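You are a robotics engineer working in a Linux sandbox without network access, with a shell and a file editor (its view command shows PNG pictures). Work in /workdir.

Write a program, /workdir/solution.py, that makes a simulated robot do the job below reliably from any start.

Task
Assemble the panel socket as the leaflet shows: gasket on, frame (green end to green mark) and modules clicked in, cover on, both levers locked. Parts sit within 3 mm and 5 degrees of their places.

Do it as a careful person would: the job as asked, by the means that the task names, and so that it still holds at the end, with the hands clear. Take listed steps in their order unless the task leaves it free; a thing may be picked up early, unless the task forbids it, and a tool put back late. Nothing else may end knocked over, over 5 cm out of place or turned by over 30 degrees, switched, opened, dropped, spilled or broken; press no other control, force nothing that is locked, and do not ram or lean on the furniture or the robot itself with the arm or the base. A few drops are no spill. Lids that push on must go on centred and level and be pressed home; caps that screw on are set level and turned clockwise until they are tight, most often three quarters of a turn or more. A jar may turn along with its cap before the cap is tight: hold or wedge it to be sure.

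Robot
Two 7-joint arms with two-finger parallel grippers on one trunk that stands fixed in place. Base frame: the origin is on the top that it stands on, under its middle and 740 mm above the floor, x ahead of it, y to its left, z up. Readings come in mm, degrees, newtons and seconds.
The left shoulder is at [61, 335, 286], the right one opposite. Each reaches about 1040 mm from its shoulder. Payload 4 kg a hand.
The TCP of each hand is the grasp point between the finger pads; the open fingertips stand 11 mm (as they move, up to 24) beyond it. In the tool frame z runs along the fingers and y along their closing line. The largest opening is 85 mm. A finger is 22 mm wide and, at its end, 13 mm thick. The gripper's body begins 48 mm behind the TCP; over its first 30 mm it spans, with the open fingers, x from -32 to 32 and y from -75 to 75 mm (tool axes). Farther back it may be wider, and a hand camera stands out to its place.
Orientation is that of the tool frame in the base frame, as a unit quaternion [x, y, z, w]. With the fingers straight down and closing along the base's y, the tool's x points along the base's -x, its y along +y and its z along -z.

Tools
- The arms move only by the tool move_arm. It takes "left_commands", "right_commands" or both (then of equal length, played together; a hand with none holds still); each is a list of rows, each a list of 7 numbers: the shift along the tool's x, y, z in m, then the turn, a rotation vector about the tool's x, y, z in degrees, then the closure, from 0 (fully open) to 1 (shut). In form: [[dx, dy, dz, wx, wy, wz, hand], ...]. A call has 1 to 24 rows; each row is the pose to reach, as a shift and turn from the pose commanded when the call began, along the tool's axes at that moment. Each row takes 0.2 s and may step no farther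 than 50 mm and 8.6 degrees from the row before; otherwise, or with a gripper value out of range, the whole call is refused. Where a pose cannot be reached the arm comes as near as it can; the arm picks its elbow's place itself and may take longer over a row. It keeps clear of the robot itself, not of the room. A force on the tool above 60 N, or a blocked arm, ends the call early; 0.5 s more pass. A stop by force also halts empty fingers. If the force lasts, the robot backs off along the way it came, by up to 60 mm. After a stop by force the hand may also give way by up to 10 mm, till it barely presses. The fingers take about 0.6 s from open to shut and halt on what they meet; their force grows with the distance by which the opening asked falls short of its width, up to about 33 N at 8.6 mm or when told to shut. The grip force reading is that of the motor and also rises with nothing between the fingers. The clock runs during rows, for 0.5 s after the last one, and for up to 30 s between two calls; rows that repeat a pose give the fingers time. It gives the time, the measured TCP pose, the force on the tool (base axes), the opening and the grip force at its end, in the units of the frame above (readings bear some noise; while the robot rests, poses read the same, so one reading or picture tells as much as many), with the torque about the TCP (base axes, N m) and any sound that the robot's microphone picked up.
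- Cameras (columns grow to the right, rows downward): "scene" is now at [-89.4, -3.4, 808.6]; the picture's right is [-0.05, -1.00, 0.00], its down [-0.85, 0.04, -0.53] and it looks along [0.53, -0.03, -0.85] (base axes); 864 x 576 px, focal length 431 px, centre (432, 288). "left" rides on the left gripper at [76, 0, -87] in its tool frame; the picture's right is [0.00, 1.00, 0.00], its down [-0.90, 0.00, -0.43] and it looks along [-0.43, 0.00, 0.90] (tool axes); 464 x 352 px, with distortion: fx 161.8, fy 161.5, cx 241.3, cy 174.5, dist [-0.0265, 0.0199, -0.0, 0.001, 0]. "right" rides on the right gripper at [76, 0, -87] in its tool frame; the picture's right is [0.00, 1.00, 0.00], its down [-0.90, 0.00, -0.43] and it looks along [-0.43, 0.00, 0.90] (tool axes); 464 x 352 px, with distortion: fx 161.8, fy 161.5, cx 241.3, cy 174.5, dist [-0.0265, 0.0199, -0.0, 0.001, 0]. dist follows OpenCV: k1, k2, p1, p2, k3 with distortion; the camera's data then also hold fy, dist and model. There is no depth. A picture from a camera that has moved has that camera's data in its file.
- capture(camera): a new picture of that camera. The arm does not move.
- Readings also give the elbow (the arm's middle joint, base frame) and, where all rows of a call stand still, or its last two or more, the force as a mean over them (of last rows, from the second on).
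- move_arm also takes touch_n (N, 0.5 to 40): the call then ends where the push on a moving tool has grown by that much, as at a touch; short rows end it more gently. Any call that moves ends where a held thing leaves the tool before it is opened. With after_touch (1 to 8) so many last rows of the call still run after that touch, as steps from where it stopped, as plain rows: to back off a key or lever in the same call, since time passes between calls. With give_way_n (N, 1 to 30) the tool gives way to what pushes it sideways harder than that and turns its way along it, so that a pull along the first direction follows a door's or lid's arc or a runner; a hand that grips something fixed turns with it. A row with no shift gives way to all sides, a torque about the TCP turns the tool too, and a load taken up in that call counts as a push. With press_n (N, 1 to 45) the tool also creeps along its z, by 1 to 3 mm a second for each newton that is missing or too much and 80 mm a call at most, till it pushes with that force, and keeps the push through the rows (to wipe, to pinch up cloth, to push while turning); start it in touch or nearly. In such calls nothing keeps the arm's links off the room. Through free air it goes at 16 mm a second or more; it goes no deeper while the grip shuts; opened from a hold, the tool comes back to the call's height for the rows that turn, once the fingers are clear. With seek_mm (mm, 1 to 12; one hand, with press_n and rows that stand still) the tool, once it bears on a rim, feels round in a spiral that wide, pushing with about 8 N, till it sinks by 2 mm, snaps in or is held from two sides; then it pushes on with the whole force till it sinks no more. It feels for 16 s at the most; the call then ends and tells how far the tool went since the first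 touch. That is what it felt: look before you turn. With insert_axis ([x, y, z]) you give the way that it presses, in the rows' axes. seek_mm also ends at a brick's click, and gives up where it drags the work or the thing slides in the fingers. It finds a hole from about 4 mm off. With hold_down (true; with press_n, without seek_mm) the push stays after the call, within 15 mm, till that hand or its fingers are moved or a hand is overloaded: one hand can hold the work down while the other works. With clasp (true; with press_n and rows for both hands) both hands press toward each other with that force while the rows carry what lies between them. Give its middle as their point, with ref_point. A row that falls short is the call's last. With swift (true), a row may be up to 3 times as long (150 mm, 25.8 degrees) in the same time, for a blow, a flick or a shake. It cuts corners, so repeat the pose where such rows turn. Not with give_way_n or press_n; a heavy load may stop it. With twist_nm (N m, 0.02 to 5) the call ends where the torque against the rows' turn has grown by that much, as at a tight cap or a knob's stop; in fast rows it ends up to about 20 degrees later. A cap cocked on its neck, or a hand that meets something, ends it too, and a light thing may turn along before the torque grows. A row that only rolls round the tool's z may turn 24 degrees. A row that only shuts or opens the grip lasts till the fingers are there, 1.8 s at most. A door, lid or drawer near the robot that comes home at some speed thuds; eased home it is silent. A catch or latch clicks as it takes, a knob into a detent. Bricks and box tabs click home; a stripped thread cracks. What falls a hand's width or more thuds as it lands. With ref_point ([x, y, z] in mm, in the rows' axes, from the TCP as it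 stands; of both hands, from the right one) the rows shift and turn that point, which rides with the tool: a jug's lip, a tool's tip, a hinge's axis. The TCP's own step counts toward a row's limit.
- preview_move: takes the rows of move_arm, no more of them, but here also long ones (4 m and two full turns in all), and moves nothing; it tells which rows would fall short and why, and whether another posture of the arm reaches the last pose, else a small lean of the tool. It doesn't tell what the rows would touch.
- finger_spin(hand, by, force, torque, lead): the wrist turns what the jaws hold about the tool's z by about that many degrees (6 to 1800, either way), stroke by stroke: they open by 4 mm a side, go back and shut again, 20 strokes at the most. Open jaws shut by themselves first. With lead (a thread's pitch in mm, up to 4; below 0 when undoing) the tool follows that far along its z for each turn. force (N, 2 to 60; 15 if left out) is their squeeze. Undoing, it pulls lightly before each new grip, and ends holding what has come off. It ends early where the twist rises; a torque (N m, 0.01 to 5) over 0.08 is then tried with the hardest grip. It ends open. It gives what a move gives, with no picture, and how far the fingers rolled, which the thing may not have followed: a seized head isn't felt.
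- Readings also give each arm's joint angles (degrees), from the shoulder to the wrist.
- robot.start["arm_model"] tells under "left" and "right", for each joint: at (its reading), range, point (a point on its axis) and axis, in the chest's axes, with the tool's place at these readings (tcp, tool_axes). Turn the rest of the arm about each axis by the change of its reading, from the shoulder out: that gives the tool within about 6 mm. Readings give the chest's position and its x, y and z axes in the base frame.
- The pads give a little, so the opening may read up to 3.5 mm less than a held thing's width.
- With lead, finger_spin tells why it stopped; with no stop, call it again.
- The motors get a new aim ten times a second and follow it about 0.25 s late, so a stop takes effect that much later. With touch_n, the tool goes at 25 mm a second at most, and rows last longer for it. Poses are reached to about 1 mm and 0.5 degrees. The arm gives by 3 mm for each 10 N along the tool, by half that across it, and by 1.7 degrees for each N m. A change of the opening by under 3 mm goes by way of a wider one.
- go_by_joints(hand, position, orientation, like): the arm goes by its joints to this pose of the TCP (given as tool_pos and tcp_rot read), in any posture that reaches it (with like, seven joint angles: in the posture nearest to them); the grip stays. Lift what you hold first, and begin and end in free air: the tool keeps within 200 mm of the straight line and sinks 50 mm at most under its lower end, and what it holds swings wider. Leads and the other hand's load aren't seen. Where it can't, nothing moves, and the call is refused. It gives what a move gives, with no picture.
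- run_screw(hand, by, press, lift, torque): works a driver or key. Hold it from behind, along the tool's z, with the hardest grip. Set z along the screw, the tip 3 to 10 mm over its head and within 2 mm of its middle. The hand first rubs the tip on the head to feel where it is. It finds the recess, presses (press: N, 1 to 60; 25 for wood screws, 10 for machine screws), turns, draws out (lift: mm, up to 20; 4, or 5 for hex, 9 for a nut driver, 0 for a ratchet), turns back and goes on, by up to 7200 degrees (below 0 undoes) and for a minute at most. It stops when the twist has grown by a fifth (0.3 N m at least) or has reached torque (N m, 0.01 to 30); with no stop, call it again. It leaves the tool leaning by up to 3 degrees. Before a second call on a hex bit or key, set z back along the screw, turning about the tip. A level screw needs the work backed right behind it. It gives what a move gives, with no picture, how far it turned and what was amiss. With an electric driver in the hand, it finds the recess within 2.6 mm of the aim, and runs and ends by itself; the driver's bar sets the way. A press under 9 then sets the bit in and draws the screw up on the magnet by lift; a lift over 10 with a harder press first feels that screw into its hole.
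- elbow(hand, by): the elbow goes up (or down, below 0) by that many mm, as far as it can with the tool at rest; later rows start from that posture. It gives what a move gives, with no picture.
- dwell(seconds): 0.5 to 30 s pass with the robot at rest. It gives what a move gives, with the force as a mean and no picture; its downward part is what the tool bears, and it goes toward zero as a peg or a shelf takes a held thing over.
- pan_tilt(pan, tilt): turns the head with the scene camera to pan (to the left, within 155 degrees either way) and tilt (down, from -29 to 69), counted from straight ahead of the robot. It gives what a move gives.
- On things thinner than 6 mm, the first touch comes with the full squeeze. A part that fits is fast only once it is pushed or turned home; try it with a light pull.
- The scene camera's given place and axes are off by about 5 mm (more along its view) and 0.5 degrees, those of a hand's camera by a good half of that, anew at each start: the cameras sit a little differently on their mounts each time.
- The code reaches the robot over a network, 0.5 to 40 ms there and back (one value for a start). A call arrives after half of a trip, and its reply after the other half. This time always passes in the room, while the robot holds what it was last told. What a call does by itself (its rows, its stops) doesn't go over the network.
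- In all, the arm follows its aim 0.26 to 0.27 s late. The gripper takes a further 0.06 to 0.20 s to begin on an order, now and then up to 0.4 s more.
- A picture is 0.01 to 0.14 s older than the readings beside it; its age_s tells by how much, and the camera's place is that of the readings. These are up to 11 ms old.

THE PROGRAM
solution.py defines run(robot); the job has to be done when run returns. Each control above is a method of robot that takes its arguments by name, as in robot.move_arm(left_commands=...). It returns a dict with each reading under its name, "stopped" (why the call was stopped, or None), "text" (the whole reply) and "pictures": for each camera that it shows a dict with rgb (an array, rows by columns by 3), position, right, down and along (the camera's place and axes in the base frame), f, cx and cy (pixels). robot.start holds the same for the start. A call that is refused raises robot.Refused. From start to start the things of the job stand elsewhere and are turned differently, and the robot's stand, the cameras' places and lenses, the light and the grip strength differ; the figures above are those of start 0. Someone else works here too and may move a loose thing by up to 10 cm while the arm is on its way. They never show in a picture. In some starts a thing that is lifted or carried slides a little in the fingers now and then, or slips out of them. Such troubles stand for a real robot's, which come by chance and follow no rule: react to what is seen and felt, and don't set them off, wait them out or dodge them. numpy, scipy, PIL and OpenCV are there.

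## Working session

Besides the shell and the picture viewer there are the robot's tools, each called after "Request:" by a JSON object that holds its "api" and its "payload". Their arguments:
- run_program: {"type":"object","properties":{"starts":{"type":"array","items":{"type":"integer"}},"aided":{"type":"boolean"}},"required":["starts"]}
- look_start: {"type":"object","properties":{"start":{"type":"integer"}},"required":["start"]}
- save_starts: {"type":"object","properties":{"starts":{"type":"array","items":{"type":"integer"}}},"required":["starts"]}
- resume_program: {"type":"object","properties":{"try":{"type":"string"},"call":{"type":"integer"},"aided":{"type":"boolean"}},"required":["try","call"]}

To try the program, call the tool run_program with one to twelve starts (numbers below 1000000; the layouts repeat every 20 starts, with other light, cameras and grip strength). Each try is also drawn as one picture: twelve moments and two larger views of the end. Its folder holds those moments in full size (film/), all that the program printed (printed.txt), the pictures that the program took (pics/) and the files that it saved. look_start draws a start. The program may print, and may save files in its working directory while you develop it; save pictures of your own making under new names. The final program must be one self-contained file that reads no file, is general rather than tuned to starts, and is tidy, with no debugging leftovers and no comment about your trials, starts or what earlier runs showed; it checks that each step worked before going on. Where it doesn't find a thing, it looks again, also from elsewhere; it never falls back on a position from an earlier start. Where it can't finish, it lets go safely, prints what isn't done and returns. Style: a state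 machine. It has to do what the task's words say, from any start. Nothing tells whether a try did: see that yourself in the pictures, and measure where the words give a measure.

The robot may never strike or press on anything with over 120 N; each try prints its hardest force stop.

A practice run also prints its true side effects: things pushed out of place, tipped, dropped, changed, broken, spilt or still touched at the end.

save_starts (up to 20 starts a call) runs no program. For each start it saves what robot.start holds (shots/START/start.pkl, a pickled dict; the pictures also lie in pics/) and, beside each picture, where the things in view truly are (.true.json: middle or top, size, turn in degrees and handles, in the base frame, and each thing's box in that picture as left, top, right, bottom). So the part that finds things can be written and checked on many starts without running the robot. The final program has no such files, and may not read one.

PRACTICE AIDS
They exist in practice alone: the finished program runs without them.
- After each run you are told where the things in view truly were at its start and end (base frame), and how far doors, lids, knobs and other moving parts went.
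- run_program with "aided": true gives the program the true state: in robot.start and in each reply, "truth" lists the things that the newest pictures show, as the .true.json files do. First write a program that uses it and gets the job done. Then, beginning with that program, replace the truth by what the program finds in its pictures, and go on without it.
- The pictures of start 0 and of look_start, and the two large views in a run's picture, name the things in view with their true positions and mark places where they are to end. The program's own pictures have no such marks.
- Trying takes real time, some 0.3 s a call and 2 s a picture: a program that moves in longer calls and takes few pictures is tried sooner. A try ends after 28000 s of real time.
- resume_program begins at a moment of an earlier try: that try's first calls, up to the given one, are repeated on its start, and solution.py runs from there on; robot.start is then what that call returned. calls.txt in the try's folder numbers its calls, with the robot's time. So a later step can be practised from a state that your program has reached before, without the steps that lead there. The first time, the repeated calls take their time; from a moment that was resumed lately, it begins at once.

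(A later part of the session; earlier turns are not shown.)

```bash
cd /workdir; ls; wc -l src/*.py; cat src/0_header.py src/a_geometry.py src/b_shapes.py
```

```text
__pycache__
dev
pics
runs
shots
solution.py
src
start0
    6 src/0_header.py
  130 src/a_geometry.py
  163 src/b_shapes.py
  245 src/c_vision.py
  295 src/d_finding.py
  155 src/e_arm.py
  110 src/f_cell.py
  201 src/g_planning.py
  460 src/h_assembly.py
 1765 total
"""Assembles the panel socket: gasket, frame, six modules, cover, both levers.

The hand cameras find each thing by fitting its known shape to the pictures. For each part a grasp is
planned that is clear of its neighbours both where it lies and where it goes; a part that has no such
grasp is first set down on a free spot. The class Assembly at the end is the state machine.
"""
import itertools
from dataclasses import dataclass
from enum import Enum, auto
from functools import cached_property

import cv2
import numpy as np
from scipy.spatial.transform import Rotation

# ======================================================================== geometry
# Poses are 4x4 matrices; lengths are in mm and angles in degrees.

X, Y, Z = np.eye(3)


def shift(*offset):
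    pose = np.eye(4)
    pose[:3, 3] = offset[0] if len(offset) == 1 else offset
    return pose


def pose_of(position, rotation):
    pose = shift(position)
    pose[:3, :3] = rotation.as_matrix()
    return pose


def turn(rotvec):
    pose = np.eye(4)
    pose[:3, :3] = cv2.Rodrigues(np.radians(np.asarray(rotvec, float)))[0]
    return pose


def turn_about(point, rotvec):
    return shift(point) @ turn(rotvec) @ shift(-np.asarray(point, float))


def flat(x, y, z, yaw):
    return shift(x, y, z) @ turn(yaw * Z)


def inverse(pose):
    result = np.eye(4)
    result[:3, :3] = pose[:3, :3].T
    result[:3, 3] = -pose[:3, 3] @ pose[:3, :3]
    return result


def apply(pose, points):
    return np.asarray(points, float) @ pose[:3, :3].T + pose[:3, 3]


def rotvec_between(start, end):
    """The turn from one pose to another, about the base's axes."""
    return Rotation.from_matrix(end[:3, :3] @ start[:3, :3].T).as_rotvec(degrees=True)


def angle_between(start, end):
    return float(np.linalg.norm(rotvec_between(start, end)))


def distance(start, end):
    return float(np.linalg.norm(end[:3, 3] - start[:3, 3]))


def blend(start, end, share):
    pose = turn(share * rotvec_between(start, end)) @ start
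    pose[:3, 3] = (1 - share) * start[:3, 3] + share * end[:3, 3]
    return pose


def at_height(pose, height):
    return shift(0, 0, height - pose[2, 3]) @ pose


def yaw_of(pose):
    return float(np.degrees(np.arctan2(pose[1, 0], pose[0, 0])))


def tilt_of(pose):
    return float(np.degrees(np.arccos(np.clip(pose[2, 2], -1, 1))))


def unit(vector):
    return vector / (np.linalg.norm(vector, axis=-1, keepdims=True) + 1e-9)


def box(x, y, z):
    """A box as its low and high corner; a single number stands for a span centred on zero."""
    spans = [(-span / 2, span / 2) if np.isscalar(span) else sorted(span) for span in (x, y, z)]
    return np.array(spans, float).T


def corners(solid):
    return np.array(list(itertools.product(*solid.T)))


@dataclass(eq=False)
class Body:
    """Boxes that stand at a common pose."""
    solids: np.ndarray
    pose: np.ndarray

    def extent(self, axes):
        """The middle and the half length of each box along each of the axes."""
        middle = apply(self.pose, self.solids.mean(axis=1)) @ axes.T
        return middle, (self.solids[:, 1] - self.solids[:, 0]) / 2 @ np.abs(axes @ self.pose[:3, :3]).T

    def lowest(self):
        middle, half = self.extent(Z[None])
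        return float((middle - half).min())

    def gap(self, other):
        """The width of the gap between two bodies, by separating axes; below zero where they overlap."""
        mine, theirs = self.pose[:3, :3].T, other.pose[:3, :3].T
        axes = np.vstack([mine, theirs, unit(np.cross(mine[:, None], theirs).reshape(-1, 3) + 1e-4 * Z)])
        (middle, half), (other_middle, other_half) = self.extent(axes), other.extent(axes)
        return float((np.abs(middle[:, None] - other_middle) - half[:, None] - other_half).max(axis=2).min())

    def hides(self, points, eye, margin):
        """Which points the body, grown by the margin, hides from the eye."""
        back = inverse(self.pose)
        local = apply(back, points)[:, None]
        ray = apply(back, eye) - local
        ray[np.abs(ray) < 1e-6] = 1e-6
        low = (self.solids[:, 0] - margin - local) / ray
        high = (self.solids[:, 1] + margin - local) / ray
        enter, leave = np.minimum(low, high).max(axis=2), np.maximum(low, high).min(axis=2)
        return ((enter < leave) & (leave > 0) & (enter < 1)).any(axis=1)


# ======================================================================== shapes
# Each shape has its origin under its middle, with z up.

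class Shape:
    """What a thing looks like: solid boxes, and points on the edges that show in a picture."""

    def __init__(self, solids, spacing):
        self.solids = np.array(solids)
        self.spacing = spacing
        low, high = self.solids[:, 0].min(axis=0), self.solids[:, 1].max(axis=0)
        self.middle, self.span, self.size = (low + high) / 2, high - low, max(high - low)
        self.point, self.along, self.inward = (np.zeros((0, 3)) for _ in range(3))
        self.faces = np.zeros((0, 2, 3))
        self.contrast = np.zeros(0)
        self.outline_only = np.zeros(0, bool)
        self.swatch = np.zeros((0, 3))
        self.swatch_face = np.zeros((0, 3))

    def add_swatches(self, xs, ys, zs, face=Z):
        """Points of a face at which the thing's colour shows."""
        points = np.array(list(itertools.product(xs, ys, zs)), float)
        self.swatch = np.vstack([self.swatch, points])
        self.swatch_face = np.vstack([self.swatch_face, [face] * len(points)])
        return self

    def add_edge(self, start, end, faces, inward, contrast=0, outline_only=False):
        """contrast is 1 where the inward side is the brighter one, -1 where it is darker, else 0."""
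        start, end = np.array(start, float), np.array(end, float)
        count = max(1, round(np.linalg.norm(end - start) / self.spacing) - 1)
        shares = np.arange(1, count + 1)[:, None] / (count + 1)
        self.point = np.vstack([self.point, start + shares * (end - start)])
        self.along = np.vstack([self.along, [unit(end - start)] * count])
        self.inward = np.vstack([self.inward, [inward] * count])
        self.faces = np.vstack([self.faces, [faces] * count])
        self.contrast = np.append(self.contrast, [contrast] * count)
        self.outline_only = np.append(self.outline_only, [outline_only] * count)

    def add_box(self, solid, hollow=False, **style):
        """The edges of a box, or the two rims of an upright opening."""
        for axis, (a, b) in itertools.product(range(3), itertools.product((0, 1), repeat=2)):
            if hollow and axis == 2:
                continue
            i, j = [k for k in range(3) if k != axis]
            ends = solid.copy()
            ends[:, i], ends[:, j] = solid[a, i], solid[b, j]
            faces = np.array([np.eye(3)[i] * (2 * a - 1) * (-1 if hollow else 1), np.eye(3)[j] * (2 * b - 1)])
            self.add_edge(*ends, faces, -faces.sum(axis=0), **style)
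        return self

    def add_rectangle(self, x, y, z, contrast=0, pose=np.eye(4)):
        """A mark on a face, or the mouth of a pocket."""
        (x0, y0, _), (x1, y1, _) = box(x, y, 0)
        ring = apply(pose, [(x0, y0, z), (x1, y0, z), (x1, y1, z), (x0, y1, z)])
        for start, end in zip(ring, np.roll(ring, -1, axis=0)):
            up = pose[:3, 2]
            self.add_edge(start, end, [up, up], np.cross(up, unit(end - start)), contrast)
        return self


SLOT_X = (np.arange(6) - 2.5) * 17.5
MARK_Y, MARK_Z = -45.8, 12.8
SHOULDER_Z, COLLAR_Z = 62.0, 75.0
LEVER_PIVOT, OPEN_BAR, LOCKED_BAR = (40, 0, 52), (82.5, 0, 49), (72.2, 0, 80)
LEVER_WIDTH, LEVER_SWING, BAR_RADIUS = 61.0, 45.0, 5.5
MODULE_SIZE = np.array([15.0, 30.0, 34.0])
HOLE_PITCH = 4.9
FRAME_HEIGHT = 22.0


def socket_shape():
    solids = [box(150, 120, (0, 11)), box(134, 62, (0, 36)), box(124, 52, (0, SHOULDER_Z))]
    for end in (-1, 1):
        solids += [box((end * 55.2, end * 58), 44, (0, COLLAR_Z - 2)),
                   box(116, (end * 18.8, end * 22), (0, COLLAR_Z - 2)),
                   box((end * 77, end * 89), 60, (43, 55))]
        for side in (-1, 1):
            solids += [box((end * 33, end * 89), (side * 26, side * 30.5), (43, 62)),
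                       box((end * 58, end * 78), (side * 26, side * 33), (55, 79))]
    shape = Shape(solids, 2.5)
    shape.add_rectangle(149.1, 119.2, 10.7, contrast=-1)
    shape.add_rectangle(109.8, 37.0, 73.2, contrast=-1)
    for x in SLOT_X:
        shape.add_rectangle((x - 7.2, x + 7.2), (MARK_Y - 7.1, MARK_Y + 7.1), MARK_Z, contrast=1)
    return shape.add_swatches(np.linspace(-65, 65, 7), (-56, 42, 53), [11])


def gasket_shape():
    solids = [box((end * 58.4, end * 62), 52, (0, 5)) for end in (-1, 1)]
    solids += [box(124, (side * 22.4, side * 26), (0, 5)) for side in (-1, 1)]
    shape = Shape(solids, 3)
    shape.add_box(box(124, 52, (0, 5)), contrast=-1, outline_only=True)
    shape.add_box(box(116.8, 44.8, (0, 5)), hollow=True, contrast=-1, outline_only=True)
    shape.add_swatches(np.linspace(-50, 50, 6), (-24.2, 24.2), [4])
    return shape.add_swatches((-60.2, 60.2), (-14, 0, 14), [4])


def frame_shape():
    body = box(108.6, 36.6, (0, FRAME_HEIGHT))
    shape = Shape([body], 3).add_box(body, outline_only=True)
    for x in SLOT_X:
        shape.add_rectangle((x - 7.7, x + 7.7), 31, FRAME_HEIGHT - 0.3, contrast=-1)
    return shape.add_swatches(SLOT_X, (-9, 0, 9), [FRAME_HEIGHT])


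def block_shape(x, y, z, spacing, inset, ribs=0):
    solid = box(x, y, (0, z))
    shape = Shape([solid] + [box(x - 25, y - 25, (z, z + ribs))] * (ribs > 0), spacing).add_box(solid)
    for axis, side in itertools.product(range(3), (0, 1)):
        spans = list(np.linspace(solid[0] + inset, solid[1] - inset, 3).T)
        spans[axis] = [solid[side, axis]]
        shape.add_swatches(*spans, face=np.eye(3)[axis] * (2 * side - 1))
    return shape


def signal_module_shape():
    """White on a white table, it shows best by the holes in its top."""
    shape = block_shape(*MODULE_SIZE, 2, 2.2)
    for x, y in itertools.product((-3, 3), HOLE_PITCH * np.arange(-2, 3)):
        shape.add_rectangle((x - 1.1, x + 1.1), (y - 1.1, y + 1.1), MODULE_SIZE[2], contrast=-1)
    return shape


def board_shape():
    shape = Shape([box(144, 230, (0, 4)), box((-40, -32), 230, (0, 14)), box((32, 40), 230, (0, 14))], 6)
    return shape.add_rectangle(144, 230, 3).add_swatches((-60, -20, 20, 60), np.linspace(-103, 103, 6), [4])


def leaflet_shape():
    """In the frame of its leaning face, from the middle of its lower edge."""
    shape = Shape([box(424, (-2, 299), (-60, 0)), box(424, (0, 190), (-170, 0))], 8).add_rectangle(420, (0, 297), 0)
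    return shape.add_swatches(np.linspace(-185, 185, 8), np.linspace(25, 275, 6), [0])


ROBOT = Body(np.array([box(100, 100, (0, 100)), box((-130, 110), 70, (100, 170)), box((-150, 30), 90, (100, 700)),
                       box((10, 110), (280, 380), (0, 340)), box((10, 110), (-280, -380), (0, 340))]), np.eye(4))
LEAFLET = leaflet_shape()
BOARD = board_shape()
STAND = block_shape(140, 130, 6, 6, 10, ribs=6)
SOCKET = socket_shape()
GASKET = gasket_shape()
FRAME = frame_shape()
COVER = block_shape(124, 52, 38.2, 3, 7)
MODULE = block_shape(*MODULE_SIZE, 2, 2.2)
SIGNAL_MODULE = signal_module_shape()


def fingertip_reach(width):
    """How far the fingertips stand beyond the TCP at this opening."""
    return float(np.sqrt(57.5 ** 2 - (width / 2 - 5.7) ** 2) - 33.2)


def gripper_solids(width):
    """The hand in the tool frame; the two fingertips come first."""
    tip, pad = fingertip_reach(width), width / 2
    layers = [(22, 0, 13, tip - 38, tip), (27, 5, 21, tip - 45, tip - 24), (30, 2, 32, tip - 60, tip - 39)]
    solids = [box(x, (side * (pad + inner), side * (pad + outer)), (back, front))
              for x, inner, outer, back, front in layers for side in (-1, 1)]
    solids += [box(40, (side * max(pad - 12, 0), side * (pad + 32)), (-90, tip - 50)) for side in (-1, 1)]
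    solids += [box(40, 136, (-90, -50)), box(76, 90, (-140, -64)),
               box((38, 98), 36, (-125, -70)), box((0, 88), 100, (-180, -130)), box(90, 90, (-350, -140))]
    return np.array(solids)
```

```bash
cd /workdir; cat src/c_vision.py
```

```text
# ======================================================================== pictures

NOMINAL_MOUNT = shift(76.3, 0, -86.4) @ turn(-25.54 * Y) @ turn(90 * Z)

COLOURS = {  # ranges of hue, saturation and brightness
    "orange": ((12, 34), (0.45, 1), (0.55, 2)),
    "yellow": ((44, 64), (0.45, 1), (0.6, 2)),
    "green": ((95, 155), (0.35, 1), (0.2, 2)),
    "blue": ((200, 222), (0.42, 1), (0.78, 2)),
    "navy": ((210, 235), (0.35, 1), (0.25, 0.72)),
    "purple": ((252, 290), (0.28, 1), (0.45, 2)),
    "white": ((0, 360), (0, 0.16), (0.9, 2)),
    "grey": ((0, 360), (0, 0.14), (0.62, 0.9)),
    "slate": ((0, 360), (0, 0.2), (0.38, 0.64)),
    "black": ((0, 360), (0, 1), (0, 0.5)),
}


def ramp(values, low, high):
    return np.clip((values - low) / (high - low), 0, 1)


def band(values, low, high, fade):
    return ramp(values, low - fade, low) * ramp(-values, -high - fade, -high)


class View:
    """A picture with its camera. A hand camera's pose follows from the tool's pose and its mount."""

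    def __init__(self, picture, arm=None):
        self.rgb = picture["rgb"].astype(np.float32)
        self.focal = np.array([picture["f"], picture.get("fy", picture["f"])])
        self.centre = np.array([picture["cx"], picture["cy"]])
        self.lens = picture.get("dist", np.zeros(5))
        self.maps = {}
        self.arm = arm
        if arm:
            self.tool = arm.pose
            self.hand = Body(gripper_solids(arm.width)[:10], self.tool)
        else:
            self.hand = None
            self.placed = shift(picture["position"])
            axes = np.column_stack([picture["right"], picture["down"], picture["along"]])
            self.placed[:3, :3] = Rotation.from_matrix(axes).as_matrix()

    @property
    def camera(self):
        return self.tool @ self.arm.mount if self.arm else self.placed

    def project(self, points):
        """Pixel coordinates (column, row); what lies outside the lens's field lands far off the picture."""
        local = apply(inverse(self.camera), points)
        depth = np.maximum(local[..., 2], 1.0)
        x, y = np.clip(local[..., 0] / depth, -3, 3), np.clip(local[..., 1] / depth, -3, 3)
        k1, k2, p1, p2, k3 = self.lens
        r2 = np.minimum(x * x + y * y, 4.0)
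        scale = np.where(local[..., 2] > 1, 1 + r2 * (k1 + r2 * (k2 + r2 * k3)), 1e3)
        bent = np.stack([x * scale + 2 * p1 * x * y + p2 * (r2 + 2 * x * x),
                         y * scale + p1 * (r2 + 2 * y * y) + 2 * p2 * x * y], axis=-1)
        return bent * self.focal + self.centre - 0.5

    def inside(self, pixels, border=3):
        limit = np.array(self.rgb.shape[1::-1]) - 1 - border
        return ((pixels > border) & (pixels < limit)).all(axis=-1)

    def shows(self, points, others):
        """Which points lie in the picture with neither the hand nor another thing in front."""
        eye = self.camera[:3, 3]
        shown = self.inside(self.project(points))
        for body in [*others, *([self.hand] if self.hand else [])]:
            shown &= ~body.hides(points, eye, 0.8)
        return shown

    @cached_property
    def open(self):
        """1 where the picture shows the room, 0 on the hand and at the border."""
        mask = np.zeros(self.rgb.shape[:2], np.float32)
        mask[2:-2, 2:-2] = 1
        for solid in self.hand.solids if self.hand else []:
            outline = np.clip(self.project(apply(self.tool, corners(solid))), -999, 999)
            cv2.fillConvexPoly(mask, cv2.convexHull(outline.astype(np.int32)), 0)
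        return cv2.erode(mask, np.ones((5, 5)))

    @cached_property
    def tones(self):
        """Hue, saturation and brightness, with the table counted as white."""
        pixels = self.rgb[::3, ::3][self.open[::3, ::3] > 0]
        pale = pixels[np.ptp(pixels, axis=1) < 0.25 * pixels.max(axis=1)]
        table = np.median(pale[pale.sum(axis=1) >= np.percentile(pale.sum(axis=1), 40)], axis=0)
        smooth = cv2.GaussianBlur(self.rgb, (0, 0), 0.7)
        hue, saturation, brightness = cv2.split(cv2.cvtColor(smooth / table, cv2.COLOR_RGB2HSV))
        glare = 0.13 * ramp(table.min(), 236, 252) * (smooth.max(axis=2) < 252)
        return hue, saturation, brightness * (1 - glare)

    @cached_property
    def grain(self):
        """The strength (up to 1) and the doubled angle of the edge at each pixel, as a vector."""
        smooth = cv2.GaussianBlur(self.rgb, (0, 0), 0.7)
        dx, dy = cv2.Sobel(smooth, -1, 1, 0) / 8, cv2.Sobel(smooth, -1, 0, 1) / 8
        energy = (dx * dx + dy * dy).mean(axis=2)
        level = energy + 0.3 * cv2.dilate(energy, np.ones((5, 5))) + 5
        return np.dstack([(dx * dx - dy * dy).mean(axis=2), 2 * (dx * dy).mean(axis=2)]) / level[..., None]

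    @cached_property
    def busy(self):
        """How much edges of several directions meet round each pixel, from 0 to 1."""
        strength = cv2.GaussianBlur(np.linalg.norm(self.grain, axis=2), (0, 0), 6)
        mixed = strength - np.linalg.norm(cv2.GaussianBlur(self.grain, (0, 0), 6), axis=2)
        return ramp(mixed, 0.02, 0.25)

    def edge_map(self, blur):
        if blur not in self.maps:
            self.maps[blur] = cv2.GaussianBlur(self.grain, (0, 0), blur) * np.hypot(1, blur * 0.8)
        return self.maps[blur]

    def paint(self, colour):
        """How much each pixel is of the named colour, from 0 to 1."""
        if colour not in self.maps:
            hue, saturation, brightness = self.tones
            if colour == "print":
                share = ramp(cv2.GaussianBlur(np.linalg.norm(self.grain, axis=2), (0, 0), 4), 0.1, 0.3)
            elif colour == "barred":
                share = ramp(cv2.GaussianBlur(self.paint("black"), (0, 0), 3), 0.1, 0.35) * self.paint("print")
            else:
                hues, saturations, brightnesses = COLOURS[colour]
                share = band(hue, *hues, 8) * band(saturation, *saturations, 0.1) * band(brightness, *brightnesses, 0.1)
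            self.maps[colour] = share.astype(np.float32)
        return self.maps[colour]

    def edges_of(self, shape, pose, others):
        """The edge points that show: their indices, places, pixels and inward normals in the picture."""
        eye = self.camera[:3, 3]
        facing = np.einsum("nfk,nk->nf", shape.faces, unit(apply(inverse(pose), eye) - shape.point))
        outline = (facing.max(axis=1) > 0.03) & (facing.min(axis=1) < 0.03)
        crease = (facing.min(axis=1) > 0.12) & ~shape.outline_only
        index = np.flatnonzero(outline | crease)
        points = apply(pose, shape.point[index])
        keep = self.shows(points, others) & ~Body(shape.solids, pose).hides(points, eye, -0.6)
        index, points = index[keep], points[keep]
        pixels = self.project(points)
        run = self.project(points + shape.along[index] @ pose[:3, :3].T) - pixels
        normals = unit(run[:, ::-1] * [1, -1])
        inward = self.project(points + shape.inward[index] @ pose[:3, :3].T) - pixels
        normals *= np.where((inward * normals).sum(axis=1) < 0, -1, 1)[:, None]
        return index, points, pixels, normals

    def find_edges(self, pixels, normals, contrast, reach):
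        """For each pixel, the offset along its normal of the likeliest edge nearby, and that edge's strength."""
        steps = np.arange(-reach - 1, reach + 1.01, 0.25)
        lines = pixels[:, None] + steps[:, None] * normals[:, None]
        sideways = normals[:, None, ::-1] * [1, -1]
        profile = np.mean([sample(self.rgb, lines + k * sideways) for k in (-1, 0, 1)], axis=0)
        change = profile[:, 6:] - profile[:, :-6]
        steps = steps[3:-3]
        slope = np.linalg.norm(change, axis=2)
        peak = (slope[:, 1:-1] >= slope[:, :-2]) & (slope[:, 1:-1] > slope[:, 2:])
        peak &= change[:, 1:-1].sum(axis=2) * contrast[:, None] >= 0
        strength = np.where(peak, slope[:, 1:-1], 0)
        best = np.argmax(np.sqrt(strength) * np.exp(-(steps[1:-1] / reach) ** 2), axis=1)
        rows = np.arange(len(best))
        before, top, after = (slope[rows, best + k] for k in range(3))
        between = np.clip(0.5 * (before - after) / (before - 2 * top + after - 1e-6), -1, 1)
        return steps[best + 1] + 0.25 * between, strength[rows, best]

    def slopes(self, points, normals):
        """How many pixels each point moves along its normal for a millimetre along each base axis."""
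        pixels = self.project(points)
        return np.column_stack([((self.project(points + 0.1 * axis) - pixels) * normals).sum(axis=1) * 10
                                for axis in (X, Y, Z)])


def sample(image, pixels):
    """Bilinear values of an image at a 2D array of pixel coordinates."""
    return cv2.remap(image, pixels.astype(np.float32), None, cv2.INTER_LINEAR, borderMode=cv2.BORDER_REPLICATE)


# ======================================================================== fitting shapes to pictures

FREE = np.array([20, 20, 20, 20, 20, 20.0])
LEVEL = np.array([20, 20, 0.05, 0.02, 0.02, 20])
MOUNT_SPREAD = np.array([3, 3, 5, 0.4, 0.4, 0.4])


@dataclass
class Fit:
    pose: np.ndarray
    support: float
    enclosure: float


def fit_shape(shape, pose, views, spread=FREE, others=(), reaches=(4, 3, 2, 2, 1.5), prior=None, axes=np.eye(3),
              calibrate=None):
    """Moves the shape till its edges lie on those in the pictures.

    spread is how far (mm, degrees, in the given axes) it is expected to be from the prior pose. With
    calibrate, that arm's camera mount is fitted as well. support is the share of edge points that were
    met, and enclosure tells whether these lie on several sides of the shape.
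    """
    prior = pose if prior is None else prior
    stiffness = np.zeros((12, 12))
    stiffness[:3, :3] = stiffness[3:6, 3:6] = axes.T
    stiffness[:6] /= spread[:, None]
    stiffness[6:, 6:] = np.diag(1 / MOUNT_SPREAD)
    for reach in reaches:
        middle = apply(pose, shape.middle)
        rows, offsets, strengths, sides = [], [], [], []
        for view in views:
            index, points, pixels, normals = view.edges_of(shape, pose, others)
            if len(index) == 0:
                continue
            offset, strength = view.find_edges(pixels, normals, shape.contrast[index], reach)
            slopes = view.slopes(points, normals)
            row = np.zeros((len(index), 12))
            row[:, :3], row[:, 3:6] = slopes, np.radians(np.cross(points - middle, slopes))
            if calibrate and view.arm is calibrate:
                camera = view.camera
                row[:, 6:9] = -slopes @ camera[:3, :3]
                row[:, 9:] = -np.radians(np.cross(points - camera[:3, 3], slopes)) @ camera[:3, :3]
            rows.append(row)
            offsets.append(offset)
            strengths.append(strength)
            sides.append(unit(slopes * [1, 1, 0]))
        if not rows:
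            return Fit(pose, 0.0, 0.0)
        rows, offsets = np.vstack(rows), np.concatenate(offsets)
        trust = np.clip((np.concatenate(strengths) - 4) / 12, 0, 1)
        drift = np.zeros(12)
        drift[:6] = [*(middle - apply(prior, shape.middle)), *rotvec_between(prior, pose)]
        if calibrate:
            moved = inverse(NOMINAL_MOUNT) @ calibrate.mount
            drift[6:] = [*moved[:3, 3], *rotvec_between(np.eye(4), moved)]
        step = np.zeros(12)
        for scale in (reach / 2, reach / 3, reach / 4, reach / 4):
            weights = 0.5 * trust / (1 + ((offsets - rows @ step) / scale) ** 2)
            step = np.linalg.solve(rows.T @ (weights[:, None] * rows) + stiffness.T @ stiffness,
                                   rows.T @ (weights * offsets) - stiffness.T @ stiffness @ drift)
        pose = shift(step[:3]) @ turn_about(middle, step[3:6]) @ pose
        if calibrate:
            calibrate.mount = calibrate.mount @ shift(step[6:9]) @ turn(step[9:])
    met = trust * np.exp(-((offsets - rows @ step) / 0.9) ** 2)
    level = [axis for axis in pose[:3, :3].T if abs(axis[2]) < abs(pose[2, :3]).max()]
    on_side = np.maximum(np.vstack(sides) @ np.transpose([*level, *np.negative(level)]) - 0.4, 0)
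    by_side = np.sort(met @ on_side / (on_side.sum(axis=0) + 1))
    return Fit(pose, float(met.mean()), float(min(1, by_side[1] / 0.45)))
```

```bash
cd /workdir; cat src/d_finding.py src/e_arm.py
```

```text
# ======================================================================== finding things

@dataclass(eq=False)
class Kind:
    """A sort of thing: how it looks, and how it may rest."""
    name: str
    shape: Shape
    colour: str
    grid: float  # the step of the search for it
    rests: tuple = (np.eye(4),)  # its poses on the table
    floors: tuple = ()  # the heights at which it may stand level, if it is a loose part
    rolls: tuple = (0,)  # how it may lean on something else
    repeat: tuple = ()  # the shift after which its pattern looks nearly the same
    grip_span: float = 0.27  # how far off its middle it may be gripped, as a share of its length
    full_turn: float = 180.0

    @property
    def is_module(self):
        return self.shape in (MODULE, SIGNAL_MODULE)

    def turns(self):
        return np.arange(0, self.full_turn, min(180 * self.grid / self.shape.size, 22.5))


@dataclass(eq=False)
class Thing:
    kind: Kind
    pose: np.ndarray
    rating: float = 1.0
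    fitted: bool = False

    @property
    def body(self):
        return Body(self.kind.shape.solids, self.pose)

    @property
    def middle(self):
        return apply(self.pose, self.kind.shape.middle)


def best_of(things):
    return max(things, key=lambda thing: thing.rating)


def resting(shape, rotvec=(0, 0, 0), height=0.0):
    """The shape turned about its middle and set down at that height over the origin."""
    pose = turn(rotvec) @ shift(-shape.middle)
    return shift(0, 0, height - Body(shape.solids, pose).lowest()) @ pose


def levelled(shape, pose, floor=0.0):
    """The pose, tipped about the shape's middle onto its lowest face and set down at that height."""
    up = max([*pose[:3, :3].T, *-pose[:3, :3].T], key=lambda axis: axis[2])
    pose = turn_about(apply(pose, shape.middle), unit(np.cross(up, Z)) * np.degrees(np.arccos(min(up[2], 1)))) @ pose
    return shift(0, 0, floor - Body(shape.solids, pose).lowest()) @ pose


def rate(kind, poses, views, others, blur):
    """For each pose, how well the pictures show the kind's colour and how well its edges, from 0 to 1."""
    shape, turns, origins = kind.shape, poses[:, :3, :3], poses[:, :3, 3]
    pick = slice(None, None, len(shape.point) // 64 + 1)
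    upward = np.maximum(turns[:, 2] @ shape.swatch_face.T - 0.3, 0)
    used = upward.any(axis=0)
    swatches, points, ahead = (local @ turns.transpose(0, 2, 1) + origins[:, None] for local in
                               (shape.swatch[used], shape.point[pick], (shape.point + shape.along)[pick]))
    tops = (swatches * upward[:, used, None]).sum(axis=1) / (upward.sum(axis=1)[:, None] + 1e-9)
    sums = np.zeros((4, len(poses)))
    for view in views:
        seen = view.shows(tops, others)
        if not seen.any():
            continue
        eye = np.einsum("hji,hj->hi", turns[seen], view.camera[:3, 3] - origins[seen])
        sight = unit(eye - shape.middle)
        worth = (200 / np.linalg.norm(eye, axis=1)[:, None]) ** 2
        pixels = view.project(swatches[seen])
        weight = worth * sample(view.open, pixels) * upward[seen][:, used]
        weight *= np.maximum(sight @ shape.swatch_face[used].T, 0)
        sums[:2, seen] += (weight * sample(view.paint(kind.colour), pixels)).sum(axis=1), weight.sum(axis=1)
        facing = [eye @ face.T > (face * shape.point[pick]).sum(axis=1) for face in shape.faces[pick].transpose(1, 0, 2)]
        pixels = view.project(points[seen])
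        run = view.project(ahead[seen]) - pixels
        dx, dy = run[..., 0], run[..., 1]
        length = np.hypot(dx, dy) + 1e-6
        grain = sample(view.edge_map(blur), pixels)
        answer = (grain[..., 0] * (dy * dy - dx * dx) - grain[..., 1] * 2 * dx * dy) / length ** 2
        shown = (facing[0] ^ facing[1]) + 0.5 * (facing[0] & facing[1] & ~shape.outline_only[pick])
        weight = worth * sample(view.open, pixels) * shown * length / length.max(axis=1, keepdims=True)
        sums[2:, seen] += (weight * answer).sum(axis=1), weight.sum(axis=1)
    return sums[0] / (sums[1] + 1e-6), np.maximum(sums[2] / (sums[3] + 1), 0)


def likelihood(kind, poses, views, others, blur):
    colour, edges = rate(kind, poses, views, others, blur)
    lowest = (poses[:, 2, :3] @ corners(kind.shape.solids[0]).T).min(axis=1) + poses[:, 2, 3]
    return colour * (edges + 0.1) * (ramp(lowest, -10, -2) if kind.floors else 1)


def blobs(kind, rest, views, others, middle, radius, count):
    """The places where the kind's colour shows best in its form, with edges round it, at the height of its top."""
    cell, shape = 3.0, kind.shape
    span = np.arange(-radius - shape.size / 2, radius + shape.size / 2, cell)
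    swatches = apply(rest, shape.swatch[shape.swatch_face @ rest[2, :3] > 0.7])
    rim = apply(rest, shape.point[(shape.faces @ rest[2, :3]).max(axis=1) > 0.7])
    rim = rim[::len(rim) // 24 + 1]
    grid = np.dstack(np.meshgrid(span + middle[0], span + middle[1], swatches[:, 2].mean()))
    sums = np.zeros((4, len(span), len(span)), np.float32)
    for view in views:
        pixels = view.project(grid)
        weight = sample(view.open, pixels) * (200 / np.linalg.norm(grid - view.camera[:3, 3], axis=2)) ** 2
        share = sample(view.paint(kind.colour), pixels)
        hit = weight * share > 0.02
        weight[hit] *= view.shows(grid[hit], others)
        busy = sample(view.busy, pixels) if kind.is_module else 1
        sharp = sample(np.linalg.norm(view.edge_map(2.5), axis=2), pixels)
        sums += weight * share * busy, weight * sharp, weight * share, weight
    reach = int(shape.size / cell) + 5
    inner, edges, outer = (np.pad(cv2.GaussianBlur(total / (sums[3] + 0.02), (0, 0), 1.2), reach) for total in sums[:3])

    def match(image, points, yaw):
        shifts = np.round(apply(turn(yaw * Z), points)[:, :2] / cell).astype(int) + reach
        return sum(image[y:y + len(span), x:x + len(span)] for x, y in shifts) / len(shifts)

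    promise = np.max([match(inner, swatches, yaw) * (0.3 + match(edges, rim, yaw))
                      * (1 - 0.6 * match(outer, rim + 15 * unit(rim * [1, 1, 0]), yaw) if shape is MODULE else 1)
                      for yaw in kind.turns()], axis=0)
    around = np.ones((int(shape.size / 4 / cell) * 2 + 3,) * 2)
    peaks = (promise >= cv2.dilate(promise, around)) & (promise > 0.03) & (np.hypot(span, span[:, None]) <= radius)
    return grid[peaks][np.argsort(-promise[peaks])[:count]] * [1, 1, 0]


def first_guesses(kind, views, others, middle, radius, count):
    """Round each blob, the likeliest poses on a coarse grid of places and turns; the best ones first."""
    steps = [shift(x * kind.grid, y * kind.grid, 0) for x in range(-2, 3) for y in range(-2, 3) if abs(x * y) < 4]
    guesses = []
    for rest in kind.rests:
        pattern = np.array([step @ turn(yaw * Z) for step in steps for yaw in kind.turns()])
        for place in blobs(kind, rest, views, others, middle, radius, 2 * count):
            scores = likelihood(kind, shift(place) @ pattern @ rest, views, others, 2.5)
            best = shift(place) @ pattern[np.argmax(scores)]
            for roll in kind.rolls:
                rolled = resting(kind.shape, roll * X, rest[2, 3]) if roll else rest
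                poses = best @ np.array(steps) @ rolled
                scores = likelihood(kind, poses, views, others, 2.5)
                guesses.append((scores.max(), poses[np.argmax(scores)]))
    guesses.sort(key=lambda guess: -guess[0])
    return [pose for score, pose in guesses[:count] if score > max(0.05, 0.4 * guesses[0][0])]


def close_in(kind, pose, views, others, spread):
    """Draws poses round the given one, again and again round the best of them."""
    random = np.random.default_rng(0)
    middle = apply(pose, kind.shape.middle)
    mean, cover = np.zeros(6), np.diag(spread ** 2)
    for blur in (2.5, 2.5, 2.5, 1.5, 1.5, 1.5, 0.8, 0.8):
        draws = random.multivariate_normal(mean, cover, 120, method="cholesky")
        poses = np.tile(np.eye(4), (len(draws), 1, 1))
        poses[:, :3, :3] = Rotation.from_rotvec(draws[:, 3:], degrees=True).as_matrix() @ pose[:3, :3]
        poses[:, :3, 3] = middle + draws[:, :3] - poses[:, :3, :3] @ kind.shape.middle
        order = np.argsort(-likelihood(kind, poses, views, others, blur))[:14]
        steps = draws[order] - mean
        mean, cover = draws[order].mean(axis=0), 0.25 * cover + 0.75 * steps.T @ steps / len(steps)
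    return shift(mean[:3]) @ turn_about(middle, mean[3:]) @ pose


def spill(kind, pose, views, others):
    """How much of the kind's colour shows just outside its outline."""
    shares = []
    for view in views:
        _, _, pixels, normals = view.edges_of(kind.shape, pose, others)
        outline = cv2.convexHull(view.project(apply(pose, corners(kind.shape.solids[0]))).astype(np.float32))
        beside = [point for point in pixels - 4 * normals if cv2.pointPolygonTest(outline, point, True) < -3]
        shares += list(sample(view.paint(kind.colour), np.array([beside]))[0]) if beside else []
    return float(np.mean(shares)) if shares else 0.0


def fit_thing(kind, pose, views, others, spread, **options):
    """The thing whose edges lie nearest to this pose, rated from 0 to 1."""
    fit = fit_shape(kind.shape, pose, views, spread, others, **{"reaches": (3, 2, 2, 1.5), **options})
    colour = rate(kind, fit.pose[None], views, others, 0.8)[0][0]
    if kind.shape is MODULE:
        colour *= 1 - spill(kind, fit.pose, views, others)
    return Thing(kind, fit.pose, float(colour * fit.support * fit.enclosure))


def best_repeat(thing, views, others, spread, **options):
    """The thing, or a better fit one repeat of its pattern to either side."""
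    slides = [shift(side * np.array(thing.kind.repeat)) for side in (-1, 1) if thing.kind.repeat]
    rivals = [fit_thing(thing.kind, thing.pose @ slide, views, others, spread, **options) for slide in slides]
    return best_of([thing, *rivals])


def refine(kind, pose, views, others):
    """The thing that the pictures show near this pose; unless they show it leaning, it stands level."""
    views = [view for view in views if view.shows(apply(pose, kind.shape.point[::7]), []).any()]

    def best_near(start, spread):
        thing = fit_thing(kind, close_in(kind, start, views, others, spread), views, others, spread * 1.5)
        return best_repeat(thing, views, others, spread * 1.5)

    level_spread = np.array([kind.grid * 0.7] * 2 + [0.03, 0.02, 0.02, 6])
    if not kind.floors:
        return best_near(pose, level_spread)
    free = best_near(pose, np.maximum(level_spread, [0, 0, 5, 6, 6, 0]))
    propped = any(free.body.gap(body) < 3 for body in others)
    poses = [levelled(kind.shape, free.pose, floor) for floor in (kind.floors if propped else (0,))]
    poses = [pose for pose in poses if distance(pose, free.pose) < 12 and angle_between(pose, free.pose) < 22]
    if not poses:
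        return free
    level = best_of([fit_thing(kind, pose, views, others, LEVEL) for pose in poses]
                    + [best_near(pose, level_spread) for pose in poses])
    if propped:
        free = best_of([free, fit_thing(kind, level.pose, views, others, FREE / 3)])
    leans = angle_between(free.pose, levelled(kind.shape, free.pose)) > 2.5 or distance(free.pose, level.pose) > 5
    return free if leans and level.rating < (0.88 if propped else 0.6) * free.rating else level


def find(kind, views, others, middle, radius, count=4, guesses=()):
    """What may be things of this kind round a place, the best first."""
    guesses = [*guesses, *first_guesses(kind, views, others, middle, radius, count)]
    found = []
    for thing in sorted((refine(kind, pose, views, others) for pose in guesses), key=lambda thing: -thing.rating):
        apart = all(np.linalg.norm(thing.middle - other.middle) > 14 and thing.body.gap(other.body) > -4
                    for other in found)
        if apart and all(thing.body.gap(body) > -10 for body in others):
            found.append(thing)
    return found


def find_leaflet(views, socket):
    """The leaflet stands somewhere round the socket and faces it."""
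    poses = np.array([socket.pose @ turn(yaw * Z) @ shift(x, y, 0) @ LEAFLET_KIND.rests[0] for yaw in range(0, 360, 6)
                      for x in range(-160, 161, 20) for y in range(140, 341, 20)])
    scores = np.concatenate([likelihood(LEAFLET_KIND, batch, views, [], 2.5) for batch in np.array_split(poses, 10)])
    return best_of(refine(LEAFLET_KIND, pose, views, []) for pose in poses[np.argsort(-scores)[:4]])


def patch_of(thing, points, face, views, others):
    """For each picture that shows it well, the pixels of a patch on one of the thing's faces."""
    points, face = apply(thing.pose, points), thing.pose[:3, :3] @ face
    return [(view, view.project(points)[None]) for view in views
            if unit(view.camera[:3, 3] - points.mean(axis=0)) @ face > 0.4 and view.shows(points, others).all()]


def holes_on(module, views, others):
    """How spotted the face is that the module's pose takes for its top; None where no picture shows it."""
    points = [(x, y, MODULE_SIZE[2]) for x in np.linspace(-4.5, 4.5, 7) for y in np.linspace(-11.5, 11.5, 17)]
    spots = []
    for view, pixels in patch_of(module, points, Z, views, others):
        colours = sample(view.rgb, pixels)[0]
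        plane = np.column_stack([np.array(points)[:, :2], np.ones(len(points))])
        rest = colours - plane @ np.linalg.lstsq(plane, colours, rcond=None)[0]
        spots.append(rest.std(axis=0).max() / colours.mean(axis=0).max())
    return max(spots, default=None)


def green_at(pose, views, others):
    """How green the +x end of a frame at this pose is."""
    points = apply(pose, [(x, y, z) for x in (52, 56) for y in (-3, 0, 3) for z in (14, 18, 22)])
    shares = []
    for view in views:
        pixels = view.project(points)[view.shows(points, others)]
        shares += list(sample(view.paint("green"), pixels[None])[0]) if len(pixels) else []
    return float(np.mean(shares)) if shares else 0.0


def lever_reach(end, view):
    """How far out a lever's bar stands against the table, seen from over the cover's end."""
    xs = np.arange(70, 96, 0.25)
    points = apply(end, [[(x, y, LOCKED_BAR[2]) for x in xs] for y in range(-20, 21, 5)])
    return xs[np.argmax(np.gradient(sample(view.rgb, view.project(points)).mean(axis=(0, 2))))]


def marked_kind(socket, slot_x, views):
    """The kind of module whose colour the plate shows beside a slot; None where no picture shows it."""
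    points = [(slot_x + x, MARK_Y + y, MARK_Z) for x in (-3, 0, 3) for y in (-3, 0, 3)]
    patches = patch_of(socket, points, Z, views, [Body(SOCKET.solids[1:], socket.pose)])
    return max(MODULE_KINDS, key=lambda kind: sum(
        sample(view.paint(kind.colour), pixels).mean() for view, pixels in patches)) if patches else None


SOCKET_KIND = Kind("socket", SOCKET, "navy", 10, full_turn=360)
LEAFLET_KIND = Kind("leaflet", LEAFLET, "print", 20, (shift(0, 0, 4.3) @ turn(60 * X),))
BOARD_KIND = Kind("board", BOARD, "yellow", 12)
STAND_KIND = Kind("stand", STAND, "slate", 12)
GASKET_KIND = Kind("gasket", GASKET, "black", 6, (shift(0, 0, 9),), floors=(0, 14), grip_span=0.19)
FRAME_KIND = Kind("frame", FRAME, "barred", 6, (shift(0, 0, 4),), floors=(0, 14), rolls=(0, -20, 20),
                  repeat=(17.5, 0, 0), grip_span=0.38)
COVER_KIND = Kind("cover", COVER, "grey", 7, (shift(0, 0, 4),), floors=(0, 14), rolls=(0, -16, 16),
                  grip_span=0.19)
MODULE_RESTS = (np.eye(4), resting(MODULE, 90 * Y))
MODULE_KINDS = [Kind(colour + " module", MODULE, colour, 5, MODULE_RESTS, floors=(0, 6))
                for colour in ("orange", "yellow", "blue", "purple")]
MODULE_KINDS += [Kind("white module", SIGNAL_MODULE, "white", 5, MODULE_RESTS, floors=(0, 6), repeat=(0, HOLE_PITCH, 0))]


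# ======================================================================== arms

FULL_OPENING = 85.0
DOWN = turn(180 * Y)
UPPER_ARM, FOREARM, WRIST_TO_TCP = 421.0, 314.0, 310.0
NEAREST_WRIST, FARTHEST_WRIST = 262.0, 700.0


class Trouble(Exception):
    """A step didn't work."""


def heading_of(tool):
    """The yaw of a hand that points more or less down; at zero its camera is on the robot's side."""
    r = (tool @ DOWN)[:3, :3]
    return float(np.degrees(np.arctan2(r[1, 0] - r[0, 1], r[0, 0] + r[1, 1])))


def in_steps(start, waypoints, step=40.0):
    """The poses along straight lines through the waypoints, as close together as the rows of a move."""
    poses = []
    for end in waypoints:
        count = int(max(distance(start, end) / step, angle_between(start, end) / 8.0)) + 1
        poses += [blend(start, end, k / count) for k in range(1, count + 1)]
        start = end
    return poses


class Arm:
    """One arm: its readings, the pose it was last told to take, and its camera's mount."""

    def __init__(self, robot, side):
        self.robot, self.side = robot, side
        self.sign = 1 if side == "left" else -1
        self.mount = NOMINAL_MOUNT
        self.shoulder = np.array([60.0, self.sign * 330.0, robot.start["chest position"][2]])
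        self.home = flat(*self.shoulder[:2], 380, self.sign * 65) @ flat(400, 0, 0, self.sign * 90) @ DOWN
        self.heard_snap = False
        self.read(robot.start)
        self.aim = self.pose
        self.opening = min(self.width, FULL_OPENING)

    def read(self, reply):
        self.pose = pose_of(reply[self.side + "_tool_pos"], Rotation.from_quat(reply[self.side + "_tcp_rot"]))
        self.width = reply[self.side + "_width"]
        self.force = np.array(reply.get(self.side + "_mean force", reply[self.side + "_force"]))
        self.heard_snap |= "snap" in str(reply.get("heard"))
        return reply

    def rest(self):
        return self.read(self.robot.dwell(seconds=0.5))

    def picture(self):
        self.rest()
        return View(self.robot.capture(camera=self.side)["pictures"][self.side], self)

    def commands(self, poses):
        closure = float(np.clip(1 - self.opening / FULL_OPENING, 0, 1))
        steps = [inverse(self.aim) @ pose for pose in poses]
        return {self.side + "_commands": [
            [*map(float, step[:3, 3] / 1000), *map(float, rotvec_between(np.eye(4), step)), closure] for step in steps]}

    def move(self, *waypoints, opening=None, step=40.0, hold=0, **options):
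        """Goes through the waypoints in straight lines. Tells whether it got through without a stop."""
        self.opening = self.opening if opening is None else opening
        poses = in_steps(self.aim, waypoints or [self.aim], step)
        poses += poses[-1:] * hold
        for first in range(0, len(poses), 24):
            batch = poses[first:first + 24]
            reply = self.read(self.robot.move_arm(**self.commands(batch), **options))
            self.aim = pose_of(batch[-1][:3, 3], Rotation.from_matrix(batch[-1][:3, :3]))
            if reply["stopped"] or distance(self.aim, self.pose) > 15:
                self.aim = self.pose
                return False
        return True

    def travel(self, poses, opening):
        """A move through free air, where the readings tell truly what pose the arm has been told to take."""
        if not self.move(*poses, opening=opening, hold=1):
            raise Trouble(f"the {self.side} arm was stopped on its way")
        if distance(self.aim, self.pose) > 2.5 or angle_between(self.aim, self.pose) > 1.2:
            self.aim = self.pose
            self.move(poses[-1], hold=1)

    def can_follow(self, path, then=()):
        """Asks the robot whether the arm can go along the path from where it is, and on through a few more poses."""
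        poses = path[::-(len(path) // (24 - len(then)) + 1)][::-1] + list(then)
        reply = self.robot.preview_move(**self.commands(poses))
        return self.side + " hand would fall short" not in reply

    def settle(self, target, tolerance=0.6, tries=6):
        """Works the tool onto the target by its readings, against the friction in the joints."""
        for attempt in range(tries):
            error = target[:3, 3] - self.pose[:3, 3]
            if np.linalg.norm(error * [1, 1, 0.5]) < tolerance and angle_between(self.pose, target) < 0.5:
                return
            gain = 0.9 if attempt == 0 else 0.6
            nudge = turn_about(self.aim[:3, 3], 0.6 * rotvec_between(self.pose, target))
            self.move(shift(gain * error) @ nudge @ self.aim, hold=1)

    def seek(self, force):
        """Presses straight down, feeling round for a way in."""
        self.move(press_n=force, seek_mm=4, insert_axis=(-self.aim[2, :3]).tolist())
        self.aim = self.pose

    def unfold(self):
        """Brings the arm into its plain posture, elbow up, at a high place out of the way."""
        self.read(self.robot.go_by_joints(
            hand=self.side, position=self.home[:3, 3].tolist(),
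            orientation=Rotation.from_matrix(self.home[:3, :3]).as_quat().tolist(),
            like=[-65.0, 10.0, 0.0, 80.0, 0.0, 90.0, 90.0]))
        self.aim = self.home

    def to_wrist(self, pose):
        return apply(pose, -WRIST_TO_TCP * Z) - self.shoulder

    def azimuth(self, pose):
        dx, dy, _ = self.to_wrist(pose)
        return float(np.degrees(np.arctan2(dy, dx)))

    def winding(self, pose):
        """The hand's heading against the arm's own, counted from the middle of the last joint's range."""
        return (heading_of(pose) - self.azimuth(pose)) % 360 - 180

    def strain(self, pose):
        """How awkward the pose is for this arm in its plain posture: 0 at ease, above 1 out of reach."""
        line = self.to_wrist(pose)
        length = np.linalg.norm(line)
        along = min((FOREARM ** 2 - UPPER_ARM ** 2 + length ** 2) / (2 * length * FOREARM), 1)
        forearm = along * unit(line) - np.sqrt(1 - min(along ** 2, 1)) * unit(Z - unit(line)[2] * unit(line))
        bend = np.degrees(np.arccos(np.clip(forearm @ pose[:3, 2], -1, 1)))
        return float(max(0, (length - FARTHEST_WRIST) / 80 + 1, (NEAREST_WRIST - np.linalg.norm(line[:2])) / 60 + 1,
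                         (bend - 90) / 20, (abs(self.winding(pose)) - 100) / 55, (abs(self.azimuth(pose)) - 90) / 30))

    def within_reach(self, pose):
        """The pose, shifted toward or away from the shoulder as far as its reach calls for."""
        line = self.to_wrist(pose)
        radius = np.linalg.norm(line[:2])
        limit = np.sqrt(max(FARTHEST_WRIST ** 2 - line[2] ** 2, NEAREST_WRIST ** 2))
        return shift(*line[:2] * (np.clip(radius, NEAREST_WRIST, limit) / radius - 1), 0) @ pose

    def sweep(self, start, end):
        """Poses from start to end, turning the hand the way that the last joint allows."""
        headings = np.array([heading_of(start), heading_of(end)])
        wanted = self.winding(end) - self.winding(start) + self.azimuth(end) - self.azimuth(start)
        headings[1] += 360 * round((wanted - headings[1] + headings[0]) / 360)
        first, last = (turn_about(pose[:3, 3], -heading * Z) @ pose for pose, heading in zip((start, end), headings))
        turning = abs(headings[1] - headings[0]) + angle_between(first, last)
        poses = []
        for share in np.linspace(0, 1, int(max(distance(start, end) / 38, turning / 7.9)) + 2):
            pose = blend(first, last, share)
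            poses.append(self.within_reach(turn_about(pose[:3, 3], np.interp(share, [0, 1], headings) * Z) @ pose))
        return poses
```

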